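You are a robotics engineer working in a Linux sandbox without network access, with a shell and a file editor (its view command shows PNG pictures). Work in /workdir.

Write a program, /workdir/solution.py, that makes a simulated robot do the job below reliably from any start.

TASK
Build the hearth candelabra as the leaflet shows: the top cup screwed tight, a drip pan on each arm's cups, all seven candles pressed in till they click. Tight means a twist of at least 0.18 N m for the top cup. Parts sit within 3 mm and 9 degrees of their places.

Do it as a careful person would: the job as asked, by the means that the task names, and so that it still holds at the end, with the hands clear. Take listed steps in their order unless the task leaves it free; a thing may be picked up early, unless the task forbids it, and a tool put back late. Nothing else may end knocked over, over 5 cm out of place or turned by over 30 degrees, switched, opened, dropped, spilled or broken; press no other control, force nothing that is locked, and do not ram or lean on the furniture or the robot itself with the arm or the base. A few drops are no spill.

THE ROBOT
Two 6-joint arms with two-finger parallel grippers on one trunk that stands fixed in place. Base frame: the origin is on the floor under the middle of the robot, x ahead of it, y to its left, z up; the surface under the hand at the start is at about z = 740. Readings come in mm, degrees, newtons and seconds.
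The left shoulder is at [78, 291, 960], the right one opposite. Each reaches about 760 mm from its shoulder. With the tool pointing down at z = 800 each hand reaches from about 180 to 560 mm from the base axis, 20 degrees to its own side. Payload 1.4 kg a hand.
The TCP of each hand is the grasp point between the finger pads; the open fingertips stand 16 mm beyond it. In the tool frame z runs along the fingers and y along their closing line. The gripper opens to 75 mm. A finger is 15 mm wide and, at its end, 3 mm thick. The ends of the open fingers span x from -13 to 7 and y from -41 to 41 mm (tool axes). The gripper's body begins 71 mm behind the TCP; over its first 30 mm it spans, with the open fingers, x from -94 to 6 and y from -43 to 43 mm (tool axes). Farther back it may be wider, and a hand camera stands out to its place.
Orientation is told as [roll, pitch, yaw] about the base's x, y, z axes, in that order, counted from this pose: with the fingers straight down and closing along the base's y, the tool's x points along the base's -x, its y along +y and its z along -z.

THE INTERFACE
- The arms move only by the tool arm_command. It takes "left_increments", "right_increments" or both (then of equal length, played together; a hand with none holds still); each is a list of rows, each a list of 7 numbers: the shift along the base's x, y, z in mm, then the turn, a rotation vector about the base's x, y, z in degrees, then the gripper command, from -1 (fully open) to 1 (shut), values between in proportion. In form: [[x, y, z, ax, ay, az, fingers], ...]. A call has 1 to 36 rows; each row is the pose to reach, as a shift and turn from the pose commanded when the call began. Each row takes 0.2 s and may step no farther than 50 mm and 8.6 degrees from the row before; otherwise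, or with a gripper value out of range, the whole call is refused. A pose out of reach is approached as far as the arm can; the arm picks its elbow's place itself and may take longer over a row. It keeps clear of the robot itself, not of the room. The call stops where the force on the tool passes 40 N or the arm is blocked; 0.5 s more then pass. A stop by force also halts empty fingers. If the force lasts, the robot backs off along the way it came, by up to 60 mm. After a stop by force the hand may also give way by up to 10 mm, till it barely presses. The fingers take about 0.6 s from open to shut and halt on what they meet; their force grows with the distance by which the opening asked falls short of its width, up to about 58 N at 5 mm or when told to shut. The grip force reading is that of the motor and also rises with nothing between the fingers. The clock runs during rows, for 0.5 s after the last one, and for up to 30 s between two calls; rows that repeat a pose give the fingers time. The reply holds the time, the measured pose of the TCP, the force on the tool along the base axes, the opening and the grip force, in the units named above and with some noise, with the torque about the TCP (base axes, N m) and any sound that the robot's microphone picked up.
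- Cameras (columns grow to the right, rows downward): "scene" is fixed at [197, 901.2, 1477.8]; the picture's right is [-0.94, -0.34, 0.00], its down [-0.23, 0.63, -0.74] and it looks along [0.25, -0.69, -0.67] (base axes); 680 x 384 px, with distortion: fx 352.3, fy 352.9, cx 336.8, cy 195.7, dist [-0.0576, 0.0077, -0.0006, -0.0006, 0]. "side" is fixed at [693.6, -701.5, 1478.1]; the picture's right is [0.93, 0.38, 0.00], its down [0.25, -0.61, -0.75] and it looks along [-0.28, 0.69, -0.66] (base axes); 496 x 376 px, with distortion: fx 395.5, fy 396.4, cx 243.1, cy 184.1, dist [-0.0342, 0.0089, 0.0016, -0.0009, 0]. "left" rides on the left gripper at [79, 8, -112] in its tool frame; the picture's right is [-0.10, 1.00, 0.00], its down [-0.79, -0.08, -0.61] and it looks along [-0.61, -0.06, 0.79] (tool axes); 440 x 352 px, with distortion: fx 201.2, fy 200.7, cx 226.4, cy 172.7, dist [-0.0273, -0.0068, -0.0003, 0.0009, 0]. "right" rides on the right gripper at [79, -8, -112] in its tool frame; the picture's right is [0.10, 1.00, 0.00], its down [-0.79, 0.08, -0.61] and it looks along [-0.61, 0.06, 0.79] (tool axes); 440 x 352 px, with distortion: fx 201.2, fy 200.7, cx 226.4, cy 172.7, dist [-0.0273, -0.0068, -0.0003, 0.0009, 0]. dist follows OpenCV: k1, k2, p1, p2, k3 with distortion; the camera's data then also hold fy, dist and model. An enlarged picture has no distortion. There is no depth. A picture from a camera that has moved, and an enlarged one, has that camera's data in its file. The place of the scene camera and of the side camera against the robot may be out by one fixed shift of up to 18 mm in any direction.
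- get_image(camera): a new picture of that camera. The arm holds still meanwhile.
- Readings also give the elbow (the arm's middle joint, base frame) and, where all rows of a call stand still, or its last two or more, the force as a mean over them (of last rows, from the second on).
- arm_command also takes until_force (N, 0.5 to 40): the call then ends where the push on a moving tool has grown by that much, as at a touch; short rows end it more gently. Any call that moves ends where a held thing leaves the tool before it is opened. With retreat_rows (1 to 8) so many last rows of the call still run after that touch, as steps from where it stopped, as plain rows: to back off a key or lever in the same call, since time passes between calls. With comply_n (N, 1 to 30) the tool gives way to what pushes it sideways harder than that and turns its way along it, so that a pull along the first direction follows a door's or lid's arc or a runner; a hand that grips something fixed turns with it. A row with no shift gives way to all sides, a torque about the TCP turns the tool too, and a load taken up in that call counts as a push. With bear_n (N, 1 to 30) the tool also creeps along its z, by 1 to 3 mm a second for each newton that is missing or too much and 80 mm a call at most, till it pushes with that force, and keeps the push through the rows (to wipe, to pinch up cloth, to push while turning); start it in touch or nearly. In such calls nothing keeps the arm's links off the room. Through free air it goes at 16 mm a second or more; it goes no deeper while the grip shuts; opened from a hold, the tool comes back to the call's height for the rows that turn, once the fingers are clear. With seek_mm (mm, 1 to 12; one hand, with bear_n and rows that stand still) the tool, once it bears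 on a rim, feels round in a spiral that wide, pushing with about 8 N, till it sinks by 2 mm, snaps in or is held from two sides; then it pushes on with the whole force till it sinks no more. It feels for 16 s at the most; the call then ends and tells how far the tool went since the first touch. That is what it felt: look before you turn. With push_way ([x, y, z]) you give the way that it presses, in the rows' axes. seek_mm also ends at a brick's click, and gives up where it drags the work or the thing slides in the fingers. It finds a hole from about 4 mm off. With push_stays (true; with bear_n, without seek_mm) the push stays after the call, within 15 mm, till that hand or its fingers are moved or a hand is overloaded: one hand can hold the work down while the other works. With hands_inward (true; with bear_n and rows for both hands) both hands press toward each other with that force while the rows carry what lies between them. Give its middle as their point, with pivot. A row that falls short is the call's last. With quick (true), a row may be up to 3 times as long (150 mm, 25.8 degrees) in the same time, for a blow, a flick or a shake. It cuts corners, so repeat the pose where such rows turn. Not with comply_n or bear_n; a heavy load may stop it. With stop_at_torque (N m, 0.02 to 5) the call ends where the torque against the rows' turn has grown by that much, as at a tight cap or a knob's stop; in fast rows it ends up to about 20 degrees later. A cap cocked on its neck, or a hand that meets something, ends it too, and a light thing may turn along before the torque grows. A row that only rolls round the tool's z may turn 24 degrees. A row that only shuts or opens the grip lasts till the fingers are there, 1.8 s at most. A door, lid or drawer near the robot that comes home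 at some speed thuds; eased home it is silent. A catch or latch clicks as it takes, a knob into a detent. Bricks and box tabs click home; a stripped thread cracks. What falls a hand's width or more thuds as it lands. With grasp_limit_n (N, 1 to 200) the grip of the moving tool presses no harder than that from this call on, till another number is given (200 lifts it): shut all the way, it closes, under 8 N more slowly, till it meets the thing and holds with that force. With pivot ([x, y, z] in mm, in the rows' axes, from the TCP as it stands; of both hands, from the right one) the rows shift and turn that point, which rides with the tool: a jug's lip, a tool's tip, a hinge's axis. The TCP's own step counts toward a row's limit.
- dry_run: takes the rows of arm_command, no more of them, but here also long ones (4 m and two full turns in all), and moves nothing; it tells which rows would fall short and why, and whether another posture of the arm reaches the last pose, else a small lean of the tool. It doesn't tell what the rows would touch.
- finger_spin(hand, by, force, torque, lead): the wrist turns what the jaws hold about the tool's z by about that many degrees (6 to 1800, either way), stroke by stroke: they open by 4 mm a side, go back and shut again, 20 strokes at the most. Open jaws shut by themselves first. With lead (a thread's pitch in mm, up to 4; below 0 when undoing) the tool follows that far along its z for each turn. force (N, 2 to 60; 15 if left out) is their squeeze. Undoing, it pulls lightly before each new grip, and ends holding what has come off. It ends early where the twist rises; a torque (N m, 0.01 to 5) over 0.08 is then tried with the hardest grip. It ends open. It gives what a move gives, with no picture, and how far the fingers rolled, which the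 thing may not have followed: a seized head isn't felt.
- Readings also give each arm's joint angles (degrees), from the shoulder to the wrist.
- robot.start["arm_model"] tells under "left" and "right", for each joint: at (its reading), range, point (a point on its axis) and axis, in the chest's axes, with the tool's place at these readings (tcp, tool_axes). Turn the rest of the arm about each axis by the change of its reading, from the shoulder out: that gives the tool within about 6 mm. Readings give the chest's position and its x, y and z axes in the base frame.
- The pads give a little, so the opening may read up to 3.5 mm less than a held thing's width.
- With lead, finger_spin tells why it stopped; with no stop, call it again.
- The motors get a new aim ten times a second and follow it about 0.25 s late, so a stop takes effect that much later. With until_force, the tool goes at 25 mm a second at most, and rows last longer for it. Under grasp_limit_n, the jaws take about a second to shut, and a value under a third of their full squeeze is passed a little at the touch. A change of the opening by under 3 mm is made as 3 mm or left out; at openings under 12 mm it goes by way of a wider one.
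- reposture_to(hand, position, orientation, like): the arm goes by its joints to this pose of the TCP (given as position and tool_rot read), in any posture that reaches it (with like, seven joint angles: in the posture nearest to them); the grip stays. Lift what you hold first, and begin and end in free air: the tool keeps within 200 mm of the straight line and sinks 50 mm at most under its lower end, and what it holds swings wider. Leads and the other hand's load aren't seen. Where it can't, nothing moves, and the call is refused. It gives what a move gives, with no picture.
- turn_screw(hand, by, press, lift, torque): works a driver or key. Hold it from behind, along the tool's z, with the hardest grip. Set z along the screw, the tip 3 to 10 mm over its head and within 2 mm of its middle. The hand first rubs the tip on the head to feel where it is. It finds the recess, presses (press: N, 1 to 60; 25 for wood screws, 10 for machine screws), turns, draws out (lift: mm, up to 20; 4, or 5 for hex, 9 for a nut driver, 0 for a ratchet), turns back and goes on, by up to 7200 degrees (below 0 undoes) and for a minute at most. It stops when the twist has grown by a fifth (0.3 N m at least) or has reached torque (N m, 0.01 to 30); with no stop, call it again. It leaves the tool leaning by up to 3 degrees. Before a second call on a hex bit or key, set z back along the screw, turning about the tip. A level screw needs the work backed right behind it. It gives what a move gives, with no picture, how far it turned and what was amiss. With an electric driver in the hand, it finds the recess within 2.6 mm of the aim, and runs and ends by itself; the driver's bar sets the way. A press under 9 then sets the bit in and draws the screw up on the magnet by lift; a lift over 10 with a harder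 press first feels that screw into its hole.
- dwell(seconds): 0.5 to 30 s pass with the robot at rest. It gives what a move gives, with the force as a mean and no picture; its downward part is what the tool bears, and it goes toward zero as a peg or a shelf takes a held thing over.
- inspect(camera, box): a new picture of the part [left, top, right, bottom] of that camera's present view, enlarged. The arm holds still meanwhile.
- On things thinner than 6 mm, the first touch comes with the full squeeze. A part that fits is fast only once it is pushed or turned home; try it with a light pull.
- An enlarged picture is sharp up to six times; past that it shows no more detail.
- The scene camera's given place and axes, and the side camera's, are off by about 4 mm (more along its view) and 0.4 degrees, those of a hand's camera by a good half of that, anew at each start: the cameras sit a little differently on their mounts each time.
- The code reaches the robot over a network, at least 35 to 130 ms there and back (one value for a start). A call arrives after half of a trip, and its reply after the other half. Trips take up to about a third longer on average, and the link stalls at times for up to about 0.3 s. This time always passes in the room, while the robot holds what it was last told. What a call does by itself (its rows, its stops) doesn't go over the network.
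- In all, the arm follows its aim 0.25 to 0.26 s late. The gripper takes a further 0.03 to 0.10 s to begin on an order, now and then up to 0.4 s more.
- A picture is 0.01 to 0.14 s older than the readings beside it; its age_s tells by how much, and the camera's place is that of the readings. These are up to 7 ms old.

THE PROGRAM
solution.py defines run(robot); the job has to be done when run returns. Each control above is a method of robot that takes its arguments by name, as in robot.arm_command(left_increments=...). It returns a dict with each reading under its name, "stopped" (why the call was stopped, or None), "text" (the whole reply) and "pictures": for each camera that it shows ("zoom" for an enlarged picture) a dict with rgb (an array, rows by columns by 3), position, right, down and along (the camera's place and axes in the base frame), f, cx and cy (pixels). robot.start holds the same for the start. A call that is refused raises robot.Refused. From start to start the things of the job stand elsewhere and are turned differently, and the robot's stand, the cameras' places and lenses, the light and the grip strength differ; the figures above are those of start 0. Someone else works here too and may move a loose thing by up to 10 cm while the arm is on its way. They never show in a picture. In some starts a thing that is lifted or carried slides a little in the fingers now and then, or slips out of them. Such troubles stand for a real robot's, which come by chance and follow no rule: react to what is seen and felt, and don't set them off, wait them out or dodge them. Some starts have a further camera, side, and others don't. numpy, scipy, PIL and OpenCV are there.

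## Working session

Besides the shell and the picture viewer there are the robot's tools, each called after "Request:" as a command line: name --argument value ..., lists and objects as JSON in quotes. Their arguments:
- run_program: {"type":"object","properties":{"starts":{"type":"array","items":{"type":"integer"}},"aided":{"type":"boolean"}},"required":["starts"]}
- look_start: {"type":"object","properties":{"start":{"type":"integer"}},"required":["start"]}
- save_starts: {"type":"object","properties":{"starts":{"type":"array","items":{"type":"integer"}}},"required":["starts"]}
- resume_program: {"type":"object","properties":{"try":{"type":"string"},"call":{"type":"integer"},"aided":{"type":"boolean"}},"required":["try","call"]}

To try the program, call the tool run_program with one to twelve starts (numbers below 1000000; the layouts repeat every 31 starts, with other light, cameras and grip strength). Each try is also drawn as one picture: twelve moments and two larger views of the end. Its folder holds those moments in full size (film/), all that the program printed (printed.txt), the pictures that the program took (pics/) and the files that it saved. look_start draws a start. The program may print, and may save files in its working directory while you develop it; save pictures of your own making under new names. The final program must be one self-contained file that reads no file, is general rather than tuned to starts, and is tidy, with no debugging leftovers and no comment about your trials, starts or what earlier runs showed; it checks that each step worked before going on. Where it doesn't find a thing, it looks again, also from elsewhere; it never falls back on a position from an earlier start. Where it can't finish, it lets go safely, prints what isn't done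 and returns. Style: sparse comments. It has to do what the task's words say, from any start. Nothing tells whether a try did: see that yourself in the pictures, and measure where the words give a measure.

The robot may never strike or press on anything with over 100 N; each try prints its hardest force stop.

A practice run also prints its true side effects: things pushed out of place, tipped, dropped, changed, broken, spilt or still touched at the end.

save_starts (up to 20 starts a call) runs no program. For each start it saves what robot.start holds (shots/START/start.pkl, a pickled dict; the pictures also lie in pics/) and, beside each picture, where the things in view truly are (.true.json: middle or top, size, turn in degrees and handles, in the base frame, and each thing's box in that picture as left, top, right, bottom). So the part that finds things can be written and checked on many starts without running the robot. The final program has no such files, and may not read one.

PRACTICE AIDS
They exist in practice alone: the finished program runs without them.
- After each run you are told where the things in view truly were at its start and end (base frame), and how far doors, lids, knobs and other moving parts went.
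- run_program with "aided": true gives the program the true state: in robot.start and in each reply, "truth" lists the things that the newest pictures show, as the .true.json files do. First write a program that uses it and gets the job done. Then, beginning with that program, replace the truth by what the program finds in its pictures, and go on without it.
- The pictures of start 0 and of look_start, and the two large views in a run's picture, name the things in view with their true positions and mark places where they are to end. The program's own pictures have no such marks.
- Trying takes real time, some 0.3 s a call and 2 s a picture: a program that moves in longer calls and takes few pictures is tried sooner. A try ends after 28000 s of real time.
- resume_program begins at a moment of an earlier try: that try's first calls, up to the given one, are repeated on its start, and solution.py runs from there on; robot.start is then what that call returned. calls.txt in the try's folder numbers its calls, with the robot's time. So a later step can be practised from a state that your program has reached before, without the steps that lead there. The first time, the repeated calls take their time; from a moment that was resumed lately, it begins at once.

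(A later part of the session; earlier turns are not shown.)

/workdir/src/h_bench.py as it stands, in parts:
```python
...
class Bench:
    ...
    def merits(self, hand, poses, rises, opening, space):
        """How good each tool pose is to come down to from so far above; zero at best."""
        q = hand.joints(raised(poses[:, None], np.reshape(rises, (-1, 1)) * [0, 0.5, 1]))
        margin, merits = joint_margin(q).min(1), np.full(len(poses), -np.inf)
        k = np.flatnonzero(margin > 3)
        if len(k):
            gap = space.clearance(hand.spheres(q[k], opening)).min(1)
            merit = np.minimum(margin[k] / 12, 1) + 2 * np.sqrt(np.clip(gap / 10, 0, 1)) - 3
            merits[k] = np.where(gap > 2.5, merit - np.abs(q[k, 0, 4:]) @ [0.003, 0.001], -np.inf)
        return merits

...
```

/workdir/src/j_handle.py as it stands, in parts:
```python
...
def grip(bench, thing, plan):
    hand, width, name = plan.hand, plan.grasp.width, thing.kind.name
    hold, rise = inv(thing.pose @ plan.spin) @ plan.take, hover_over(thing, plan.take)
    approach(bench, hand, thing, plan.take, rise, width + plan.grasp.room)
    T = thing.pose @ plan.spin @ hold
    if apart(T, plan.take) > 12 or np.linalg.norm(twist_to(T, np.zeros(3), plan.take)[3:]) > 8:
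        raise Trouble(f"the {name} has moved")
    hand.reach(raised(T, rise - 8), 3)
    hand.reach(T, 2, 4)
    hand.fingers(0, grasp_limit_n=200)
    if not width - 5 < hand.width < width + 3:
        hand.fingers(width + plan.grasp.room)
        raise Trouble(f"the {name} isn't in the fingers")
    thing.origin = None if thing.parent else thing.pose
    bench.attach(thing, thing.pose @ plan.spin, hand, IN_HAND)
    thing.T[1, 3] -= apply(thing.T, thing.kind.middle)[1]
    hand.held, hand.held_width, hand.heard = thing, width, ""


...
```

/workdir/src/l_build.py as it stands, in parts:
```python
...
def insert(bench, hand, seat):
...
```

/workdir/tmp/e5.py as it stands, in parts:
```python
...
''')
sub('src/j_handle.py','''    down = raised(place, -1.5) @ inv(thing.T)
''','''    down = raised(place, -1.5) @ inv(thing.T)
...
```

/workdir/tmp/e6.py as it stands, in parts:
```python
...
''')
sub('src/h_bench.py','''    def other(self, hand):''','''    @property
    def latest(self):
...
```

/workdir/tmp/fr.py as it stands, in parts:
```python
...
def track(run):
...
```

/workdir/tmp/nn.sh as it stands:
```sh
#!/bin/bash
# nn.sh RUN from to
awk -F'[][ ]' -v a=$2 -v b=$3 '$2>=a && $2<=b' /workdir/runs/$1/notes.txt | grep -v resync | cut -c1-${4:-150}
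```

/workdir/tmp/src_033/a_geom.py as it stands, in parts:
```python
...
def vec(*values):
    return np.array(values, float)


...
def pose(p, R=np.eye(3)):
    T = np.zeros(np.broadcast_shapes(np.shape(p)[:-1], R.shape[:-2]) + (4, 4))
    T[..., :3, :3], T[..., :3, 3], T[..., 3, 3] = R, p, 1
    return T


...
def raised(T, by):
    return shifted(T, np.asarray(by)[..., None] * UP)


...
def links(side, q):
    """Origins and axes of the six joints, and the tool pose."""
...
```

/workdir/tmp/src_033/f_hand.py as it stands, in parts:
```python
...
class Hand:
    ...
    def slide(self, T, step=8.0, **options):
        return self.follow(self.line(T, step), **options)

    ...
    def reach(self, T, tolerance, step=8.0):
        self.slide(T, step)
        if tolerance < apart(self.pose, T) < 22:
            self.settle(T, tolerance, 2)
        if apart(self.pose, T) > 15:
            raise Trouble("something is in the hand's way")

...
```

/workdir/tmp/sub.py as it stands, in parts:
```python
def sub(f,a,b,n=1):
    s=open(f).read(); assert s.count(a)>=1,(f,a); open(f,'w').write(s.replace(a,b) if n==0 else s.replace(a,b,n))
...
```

```bash
cd /workdir/tmp && export OMP_NUM_THREADS=1 OPENBLAS_NUM_THREADS=1 && cat > fr3.py <<'P'
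from fr import *
D=[]
for run in sorted(glob.glob('/workdir/runs/033_*'))+sorted(glob.glob('/workdir/runs/029_*')):
    for c in track(run):
        A=c['A']
        if not c['stop'] and len(A)==17 and np.abs(A[0]-A[1]).max()<1e-6 and np.abs(A[0]-A[2])[1]>3.8 and np.linalg.norm(c['F'])<5:
            e=c['q1']-A[-1]-vec(0,.25,.15,.1,0,0); d=links(c['h'],A[-1]+e)[2][:3,3]-links(c['h'],A[-1])[2][:3,3]
            D.append(np.r_[A[-1],e,np.linalg.norm(d)])
D=np.array(D); np.set_printoptions(precision=2,suppress=True)
for lo,hi in zip(range(25,125,10),range(35,135,10)):
    k=(D[:,2]>=lo)&(D[:,2]<hi)
    if k.sum(): print(lo,k.sum(),'mad',1.48*np.median(np.abs(D[k,6:12]-np.median(D[k,6:12],0)),0),'mm median %.1f 90%% %.1f'%(np.median(D[k,12]),np.percentile(D[k,12],90)))
P
python3 fr3.py 2>/dev/null
```

```text
25 16 mad [0.08 0.31 0.68 0.59 0.08 0.1 ] mm median 4.4 90% 11.7
35 221 mad [0.07 0.42 0.62 0.36 0.1  0.1 ] mm median 3.6 90% 7.7
45 429 mad [0.08 0.37 0.43 0.27 0.08 0.1 ] mm median 2.8 90% 6.1
55 241 mad [0.08 0.29 0.37 0.26 0.1  0.1 ] mm median 2.5 90% 7.0
65 341 mad [0.08 0.33 0.36 0.26 0.11 0.1 ] mm median 2.7 90% 8.7
75 313 mad [0.08 0.29 0.31 0.23 0.14 0.1 ] mm median 2.6 90% 7.8
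85 177 mad [0.09 0.23 0.25 0.19 0.12 0.1 ] mm median 2.0 90% 9.9
95 158 mad [0.09 0.22 0.25 0.24 0.09 0.1 ] mm median 2.0 90% 6.7
105 90 mad [0.09 0.15 0.21 0.21 0.08 0.15] mm median 1.4 90% 3.6
115 60 mad [0.09 0.17 0.19 0.29 0.09 0.09] mm median 1.5 90% 5.7
```

```bash
cd /workdir && f(){ echo "== $1"; tmp/nn.sh 033_start$1 $2 $3 135 | grep -v "match\|seed"; }; f 307 800 817; f 303 712 723; tmp/nn.sh 033_start303 1079 1192 150 | grep -E "FIT|MOVE|TROUBLE|aim|stage|found|fit" | head -44
```

```text
== 307
[800 1630s]     slide r [ 410. -354.  791.] err [ 0.1  0.2 -0.1  0.1  0.1  0.2] F [ 1.  0. -1.]
[801 1633s]     slide r [ 410. -354.  759.] err [-1.7  0.6 -1.   0.1  0.4  0.2] F [0. 0. 0.]
[802 1637s]     settle r [ 410. -354.  759.] err [ 0.3 -0.1 -0.1 -0.  -0.   0. ] F [ 0. -0. -0.]
[803 1638s]     fingers r 0 w 50.70
[804 1642s]     slide r [ 410. -354.  799.] err [ 5.7 -1.4  3.6 -0.2 -1.2 -0.1] F [ 0. -0. -0.]
[805 1642s]   fit drip pan sup 0.84 n 1063 d [-0.1  0.  -0.1  0.  -0.   0. ] sd [2.1 0.7 2.  1.6 2.9 1.5]
[808 1652s]     travel r [405. 157. 960.] err [ 2.5  2.2 11.7  1.5 -1.3  0.1] F [-2. -5. -2.]
[809 1652s]   fit drip pan sup 0.81 n 1157 d [-0.  0. -0. -0.  0.  0.] sd [0.6 0.5 0.7 0.7 0.9 1.6]
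[810 1652s]   fit short arm sup 0.82 n 890 d [ 0.4  2.3  0.6  0.1 -0.3  1.2] sd [2.  2.3 2.1 0.4 0.4 0.9]
[810 1652s]   aim [ 2.75  0.35 16.15  1.43 -1.04 -1.07] [0.44 0.38 0.37 0.31 0.32 1.61]
[811 1657s]     settle r [405. 158. 955.] err [ 3.1  3.2  7.6  1.1 -0.8 -0.1] F [1. 1. 0.]
[812 1657s]   fit drip pan sup 0.80 n 1157 d [-0. -0.  0. -0. -0.  0.] sd [0.6 0.5 0.7 0.7 0.9 1.7]
[813 1657s]   fit short arm sup 0.78 n 857 d [ 1.3 -0.4  0.2  0.   0.  -0. ] sd [0.9 1.  1.3 0.3 0.3 0.3]
[813 1657s]   aim [ 2.31  4.05  7.38  1.11 -0.72 -0.02] [0.4  0.35 0.33 0.29 0.3  1.68]
[814 1662s]     settle r [405. 158. 955.] err [ 0.4  0.8 -1.7  0.2 -0.1 -0.1] F [-1. -2. -1.]
[815 1662s]   fit drip pan sup 0.79 n 1169 d [ 0.1  0.1  0.1  3.4 -4.  -0. ] sd [0.6 0.5 0.7 0.7 0.9 1.7]
[816 1662s]   fit short arm sup 0.73 n 501 d [ 0.5  0.2  0.2  0.2 -0.1 -0. ] sd [0.7 0.9 1.1 0.3 0.2 0.2]
[816 1662s]   aim [ 0.34  1.09 -1.87  3.23 -3.84  0.13] [0.39 0.33 0.32 0.29 0.3  1.69]
[816 1662s] TROUBLE a pose is out of reach
[817 1664s]     slide r [405. 159. 993.] err [-0.6  0.4 -6.7  0.6 -0.4  0.1] F [2. 2. 0.]
== 303
[712 1445s]     fingers r 68.00 w 68.30
[713 1448s]     slide r [359. -70. 921.] err [ 1.1  0.2 -2.8  0.1 -0.1  0. ] F [-1. -0. -1.]
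[714 1448s]   fit drip pan sup 0.82 n 782 d [-0.3 -0.8  1.  -0.  -0.7  0. ] sd [1.7 1.4 1.3 1.2 1.3 2. ]
[714 1448s]   seated drip pan on the medium arm [ 0.12 -0.08  0.14] 1.00
[714 1448s] SNAP 714 
[714 1448s] FIT drip pan on the short arm [604.29 -43.48 744.99] left -3.37 2.78
[716 1456s]     travel r [ 250. -520.  990.] err [ 0.1  0.7 -0.2 -0.4  0.1 -0.2] F [-0.  1.  2.]
[718 1465s]     travel l [602. -36. 797.] err [ 5.3  0.3 10.3 -0.5 -0.9  0.4] F [1. 0. 0.]
[719 1465s]   fit drip pan sup 0.64 n 517 d [-0.3 -4.1  2.1 -0.5 -0.4 -0. ] sd [10.6 10.6  2.4  0.3  0.5 19.9]
[720 1467s]     slide l [601. -39. 789.] err [ 3.3  0.7  8.9 -0.2 -0.6  0.6] F [ 3. -1. -1.]
[722 1475s]     settle l [601. -39. 789.] err [ 6.9 -2.4 15.4 -0.7 -1.9  0.1] F [-5.  2.  0.]
[722 1475s] TROUBLE something is in the hand's way
[722 1475s] FIT drip pan on the short arm [604.25 -43.44 745.  ] left -3.48 2.78
[1079 2134s] TROUBLE the candle slipped out of the fingers
[1082 2136s]   fit rack sup 0.77 n 282 d [-0.4  1.1  0.  -0.  -0.3  0.1] sd [5.2 5.2 4.7 0.5 0.6 1.2]
[1083 2136s]   fit candle sup 0.09 n 124 d [-0.7  4.3  0.5 -3.9 -0.5 -0. ] sd [1.6 1.2 0.6 1.2 1.2 2. ]
[1084 2136s]   fit candle sup 0.19 n 81 d [-0.8 -0.4  0.9  0.7 -0.2 -0. ] sd [1.5 1.2 0.6 1.2 1.2 2. ]
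[1085 2136s]   fit candle sup 0.11 n 62 d [-1.9  3.3 -0.1 -2.7 -1.3 -0. ] sd [1.5 1.2 0.6 1.2 1.2 2. ]
[1086 2136s]   fit candle sup 0.02 n 124 d [ 0.2  0.8 -0.  -0.3 -0.  -0. ] sd [1.6 1.2 0.7 1.2 1.2 2. ]
[1087 2136s]   fit candle sup 0.16 n 119 d [ 0.1  0.  -0.  -0.4 -0.3 -0. ] sd [1.5 1.2 0.6 1.2 1.2 2. ]
[1088 2136s]   fit candle sup 0.18 n 126 d [-0.7 -0.3  0.9 -0.3 -0.3  0. ] sd [1.5 1.2 0.6 1.2 1.2 2. ]
[1089 2136s]   fit candle sup 0.09 n 24 d [ 0.9 -1.7 -0.   1.4  0.6  0. ] sd [1.5 1.2 0.6 1.2 1.2 2. ]
[1090 2136s]   fit candle sup 0.26 n 84 d [ 2.  -2.  -0.8  1.9  1.4 -0. ] sd [1.5 1.2 0.6 1.2 1.2 2. ]
[1095 2146s]   fit rack sup 0.78 n 275 d [ 0.6  0.   0.1  0.2 -0.  -0.1] sd [4.3 3.5 2.8 0.4 0.5 0.5]
[1099 2151s]   fit candle sup 0.34 n 168 d [  2.8 -11.9   0.5   3.5   0.9   0. ] sd [2.4 2.2 1.9 1.2 1.3 2. ]
[1100 2151s]   fit candle sup 0.08 n 172 d [-6.4 -1.1 -2.2  0.5 -0.8 -0. ] sd [2.5 2.2 1.9 1.2 1.3 2. ]
[1101 2151s]   fit candle sup 0.11 n 151 d [-8.8  0.7 -4.6  0.3 -1.6  0. ] sd [2.4 2.3 2.  1.2 1.3 2. ]
[1102 2151s]   fit candle sup 0.08 n 174 d [-1.5  0.7 -0.7 -0.2  0.7 -0. ] sd [2.7 2.2 1.9 1.2 1.3 2. ]
[1103 2151s]   fit candle sup 0.12 n 154 d [-8.8 -0.8 -4.5 -0.5 -2.  -0. ] sd [2.5 2.3 2.1 1.2 1.3 2. ]
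[1104 2151s]   fit candle sup 0.08 n 153 d [-8.2 -2.4 -5.2 -0.5 -2.4  0. ] sd [2.7 2.3 2.1 1.2 1.3 2. ]
[1105 2151s]   fit candle sup 0.06 n 154 d [-4.3 -0.6 -2.   0.5 -0.1  0. ] sd [2.9 2.2 2.  1.2 1.3 2. ]
[1106 2151s]   fit candle sup 0.06 n 115 d [-3.4  1.5 -1.1  0.2  0.   0. ] sd [2.9 2.3 2.2 1.2 1.3 2. ]
[1107 2151s]   found candle True [ 396.9  -223.72  750.01]
[1107 2151s] FIT candle in the top cup [ 396.9  -223.72  750.01] right -2.26 1.78
[1110 2161s]   fit candle sup 0.84 n 274 d [ 1.  -0.7  0.1 -0.   0.1  0.1] sd [3.5 3.3 1.8 0.4 0.4 1.6]
[1117 2178s]   fit candle sup 0.66 n 380 d [ 1.6  0.5 -3.3  0.   4.1  0.4] sd [2.  1.4 3.2 1.5 3.  1.5]
[1121 2190s]   fit candle sup 0.80 n 372 d [-1.   0.5 -0.2  0.8  1.2 -0.1] sd [0.7 1.  0.9 0.9 0.7 1.5]
[1122 2190s]   fit top cup sup 0.39 n 255 d [ 4.8 -0.9 -2.  -1.6 -1.6 -0. ] sd [5.6 5.3 2.3 0.6 0.6 2.8]
[1123 2190s]   fit top cup sup 0.40 n 196 d [ 3.1 -0.9  0.3 -1.2 -0.4  0. ] sd [13.3 13.1  2.3  0.6  0.6  2.8]
[1125 2194s]   fit long arm sup 0.80 n 224 d [-1.7 -0.4 -0.1 -0.1 -0.1 -0.3] sd [6.  5.7 2.  0.5 0.5 1.6]
[1127 2196s]   fit candle sup 0.84 n 370 d [ 0.1 -0.2  0.5 -0.1  0.1 -0. ] sd [0.7 1.  0.8 0.9 0.7 1.1]
[1130 2200s]   fit candle sup 0.77 n 374 d [-0.2  0.1 -0.1 -0.   0.2 -0. ] sd [0.7 1.  0.8 0.9 0.7 1.1]
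[1131 2200s]   fit top cup sup 0.27 n 113 d [ 2.9  0.5  0.1  0.  -0.1  0. ] sd [2.4 2.1 2.  0.6 0.6 2.5]
[1132 2200s]   fit top cup sup 0.28 n 127 d [ 4.   0.1  1.6  0.7 -0.2 -0. ] sd [12.2 12.2  2.   0.6  0.6  2.5]
[1134 2203s]   fit long arm sup 0.83 n 279 d [-0.5 -0.5  0.4  0.   0.2 -0. ] sd [2.7 2.1 1.7 0.5 0.4 0.3]
[1136 2205s]   fit candle sup 0.71 n 374 d [ 0.1  0.  -0.7 -0.1  0.  -0. ] sd [0.7 1.  0.8 0.9 0.7 1.2]
[1139 2209s]   fit candle sup 0.70 n 373 d [-0.1  0.   0.3  0.1  0.1  0. ] sd [0.7 1.  0.8 0.9 0.7 1.1]
[1140 2209s]   fit top cup sup 0.38 n 97 d [ 1.5  2.3  0.  -0.5 -0.1 -0. ] sd [2.2 1.8 1.9 0.6 0.6 2.6]
[1141 2209s]   fit top cup sup 0.50 n 101 d [ 2.2  2.3 -0.4 -0.7  0.4 -0. ] sd [12.2 12.1  1.9  0.6  0.6  2.6]
[1143 2213s]   fit long arm sup 0.83 n 278 d [ 1.7  0.4  2.5  0.3 -0.2 -0.2] sd [2.4 1.7 1.5 0.4 0.4 0.3]
[1145 2214s]   fit candle sup 0.77 n 372 d [ 0.1 -0.  -0.3 -0.1  0.  -0. ] sd [0.7 1.  0.8 0.9 0.7 1.2]
[1148 2218s]   fit candle sup 0.67 n 263 d [-0.1 -0.   0.6  0.1  0.   0. ] sd [0.7 1.  0.8 0.9 0.7 1.1]
[1149 2218s]   fit top cup sup 0.43 n 187 d [ 2.6  0.4  1.1 -0.1  0.1 -0.1] sd [2.  1.7 1.8 0.6 0.6 2.7]
[1150 2218s]   fit top cup sup 0.38 n 170 d [ 3.4 -0.  -0.8 -0.1  0.3 -0. ] sd [12.2 12.1  1.8  0.6  0.6  2.7]
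[1152 2222s]   fit long arm sup 0.83 n 282 d [-1.1 -0.6  1.3  0.1  0.2  0.1] sd [2.2 1.5 1.4 0.4 0.4 0.2]
[1154 2224s]   fit candle sup 0.80 n 372 d [ 0.2 -0.2  0.3 -0.1 -0.2  0. ] sd [0.7 1.  0.8 0.9 0.7 1.2]
[1154 2224s] TROUBLE the candle in the top cup doesn't go on
```

```bash
cd /workdir && cat > tmp/e7.py <<'P'
import sys; sys.path.insert(0,'/workdir/tmp')
from sub import *
sub('src/h_bench.py','''            merits[k] = np.where(gap > 2.5, merit - np.abs(q[k, 0, 4:]) @ [0.003, 0.001], -np.inf)
''','''            # A stretched elbow doesn't settle well.
            merit -= np.maximum(55 - q[k, 0, 2], 0) / 50 + np.abs(q[k, 0, 4:]) @ [0.003, 0.001]
            merits[k] = np.where(gap > 2.5, merit, -np.inf)
''')
sub('src/j_handle.py','''    hand.reach(T, 2, 4)
''','''    hand.reach(T, 2, 4)
    if hand.pose[2, 3] > T[2, 3] + 3:
        hand.slide(raised(T, -2), 2)
''')
P
python3 tmp/e7.py && ./build.sh src/*.py exp/dev_base.py && cd tmp && export OMP_NUM_THREADS=1 OPENBLAS_NUM_THREADS=1 && timeout 570 python3 rehearse.py 31 62 2>&1 | cut -c1-250
```

```text
31 The candelabra is built. [320.  20.] 60 moves 5 ['top cup'] [(-1.64, 'sleeve 1', '0.44'), (-1.55, 'long arm', '0.26')]  13s
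32 The candelabra is built. [410. 160.] 0 moves 4 ['top cup'] [(-2.04, 'candle in the top cup', '1.78'), (-2.04, 'candle on the short arm', '1.78')]  15s
33 The candelabra is built. [350.  80.] 90 moves 5 ['top cup'] [(-1.72, 'candle on the short arm', '1.36'), (-1.61, 'sleeve 1', '0.44')]  13s
34 The candelabra is built. [335. 180.] 60 moves 3 ['top cup', 'top cup'] [(-1.63, 'candle in the top cup', '1.36'), (-1.63, 'candle on the short arm', '1.36')]  13s
36 The candelabra is built. [320. -20.] 60 moves 4 ['top cup'] [(-2.53, 'sleeve 3', '1.78'), (-2.01, 'sleeve 2', '0.69')]  11s
35 The candelabra is built. [320.  20.] 60 moves 3 ['top cup'] [(-1.64, 'sleeve 1', '0.44'), (-1.4, 'sleeve 3', '0.69')]  12s
38 The candelabra is built. [365.  60.] 45 moves 5 ['top cup', 'top cup'] [(-3.84, 'long arm', '1.94'), (-3.3, 'candle on the long arm', '2.78')] {' there is no free way'} 12s
37 The candelabra is built. [335.  40.] 75 moves 4 ['medium arm', 'top cup'] [(-1.64, 'sleeve 1', '0.44'), (-1.43, 'sleeve 3', '0.69')]  12s
39 The candelabra is built. [350.  40.] 135 moves 3 ['top cup'] [(-2.3, 'sleeve 1', '0.69'), (-2.2, 'sleeve 3', '1.36')]  9s
40 The candelabra is built. [320. -20.] 60 moves 4 ['top cup'] [(-1.62, 'sleeve 1', '0.44'), (-1.62, 'sleeve 3', '1.00')]  11s
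42 The candelabra is built. [350.  40.] 120 moves 6 ['top cup', 'top cup'] [(-2.61, 'sleeve 3', '1.78'), (-1.65, 'drip pan on the short arm', '1.36')]  11s
41 The candelabra is built. [380. 120.] 15 moves 4 ['top cup'] [(-1.77, 'drip pan on the short arm', '0.69'), (-1.67, 'sleeve 1', '0.44')]  14s
43 The candelabra is built. [380. 120.] 15 moves 5 ['top cup', 'top cup'] [(-3.53, 'long arm', '0.33'), (-3.01, 'drip pan on the short arm', '2.25')]  12s
44 The candelabra is built. [320.  40.] 60 moves 6 ['top cup'] [(-1.73, 'drip pan on the short arm', '1.00'), (-1.61, 'sleeve 1', '0.44')]  12s
46 The candelabra is built. [335.  80.] 60 moves 4 ['top cup'] [(-2.97, 'long arm', '0.40'), (-1.96, 'sleeve 3', '1.36')]  9s
45 The candelabra is built. [350.  80.] 30 moves 3 ['top cup'] [(-1.65, 'candle on the medium arm', '1.36'), (-1.62, 'sleeve 1', '0.44')]  13s
47 The candelabra is built. [380. 100.] 165 moves 4 ['top cup'] [(-2.87, 'drip pan on the short arm', '2.25'), (-2.63, 'short arm', '2.22')]  9s
48 The candelabra is built. [380. 100.] 120 moves 5 ['top cup', 'top cup'] [(-3.21, 'sleeve 3', '2.25'), (-2.69, 'drip pan on the short arm', '2.25')]  12s
49 The candelabra is built. [335.  40.] 75 moves 6 ['top cup'] [(-1.64, 'sleeve 1', '0.44'), (-1.33, 'candle on the long arm', '1.00')]  12s
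50 The candelabra is built. [320.  20.] 60 moves 5 ['top cup', 'top cup'] [(-2.41, 'sleeve 3', '1.78'), (-1.65, 'sleeve 1', '0.44')]  13s
51 The candelabra is built. [335.  20.] 60 moves 5 ['top cup'] [(-1.62, 'sleeve 1', '0.44'), (-1.29, 'candle on the long arm', '1.00')]  11s
52 The candelabra is built. [320. -20.] 90 moves 4 ['top cup'] [(-1.64, 'sleeve 1', '0.44'), (-1.23, 'drip pan on the short arm', '0.44')]  14s
53 The candelabra is built. [350. 180.] -112 moves 1 ['top cup'] [(-2.79, 'short arm', '2.48'), (-2.06, 'candle in the top cup', '1.78')]  10s
54 The candelabra is built. [320.  40.] 60 moves 4 ['top cup'] [(-1.63, 'sleeve 1', '0.44'), (-1.4, 'candle on the long arm', '1.00')] {' there is no free way'} 12s
55 The candelabra is built. [320.  20.] 60 moves 3 ['top cup'] [(-2.46, 'drip pan on the short arm', '1.36'), (-1.63, 'sleeve 1', '0.44')]  13s
56 The candelabra is built. [335.  20.] 75 moves 5 ['top cup'] [(-2.95, 'sleeve 3', '2.25'), (-2.35, 'sleeve 2', '1.78')]  12s
57 The candelabra is built. [395. 180.] 0 moves 6 ['top cup', 'top cup'] [(-3.02, 'drip pan on the short arm', '2.25'), (-2.04, 'candle in the top cup', '1.78')]  13s
58 The candelabra is built. [335.  20.] 60 moves 4 ['top cup', 'top cup'] [(-2.41, 'sleeve 3', '1.78'), (-2.28, 'sleeve 2', '1.00')]  11s
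59 The candelabra is built. [320. 180.] 60 moves 5 ['top cup'] [(-3.85, 'long arm', '1.94'), (-2.55, 'medium arm', '1.51')]  15s
60 The candelabra is built. [350.  40.] 135 moves 3 ['top cup'] [(-1.64, 'sleeve 1', '0.44'), (-1.62, 'drip pan on the short arm', '1.00')]  13s
61 The candelabra is built. [350.  40.] 135 moves 5 ['top cup'] [(-1.62, 'sleeve 1', '0.44'), (-1.27, 'sleeve 3', '0.44')]  11s
```

```bash
cd /workdir && ls && cat build.sh && wc -l src/*.py exp/dev_base.py && ls runs | tail -20
```

```text
__pycache__
build.sh
exp
pics
runs
shots
solution.py
src
start0
tmp
#!/bin/bash
# usage: build.sh files...
cd /workdir; python3 - "$@" <<'P'
import sys
open('solution.py','w').write('\n\n'.join(open(f).read().strip('\n')+'\n' for f in sys.argv[1:]))
P
python3 -m py_compile solution.py
   145 src/a_geom.py
   116 src/b_shapes.py
   218 src/c_vision.py
   157 src/d_parts.py
   107 src/e_belief.py
   202 src/f_hand.py
    94 src/g_space.py
   247 src/h_bench.py
   203 src/i_scan.py
   105 src/j_handle.py
   272 src/k_stage.py
   367 src/l_build.py
   106 exp/dev_base.py
  2339 total
031_start105
031_start136
032_start1
032_start10
032_start14
032_start19
032_start23
032_start28
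032_start5
032_start62
033_start301
033_start302
033_start303
033_start304
033_start305
033_start306
033_start307
033_start308
034_start301
035_start301
```

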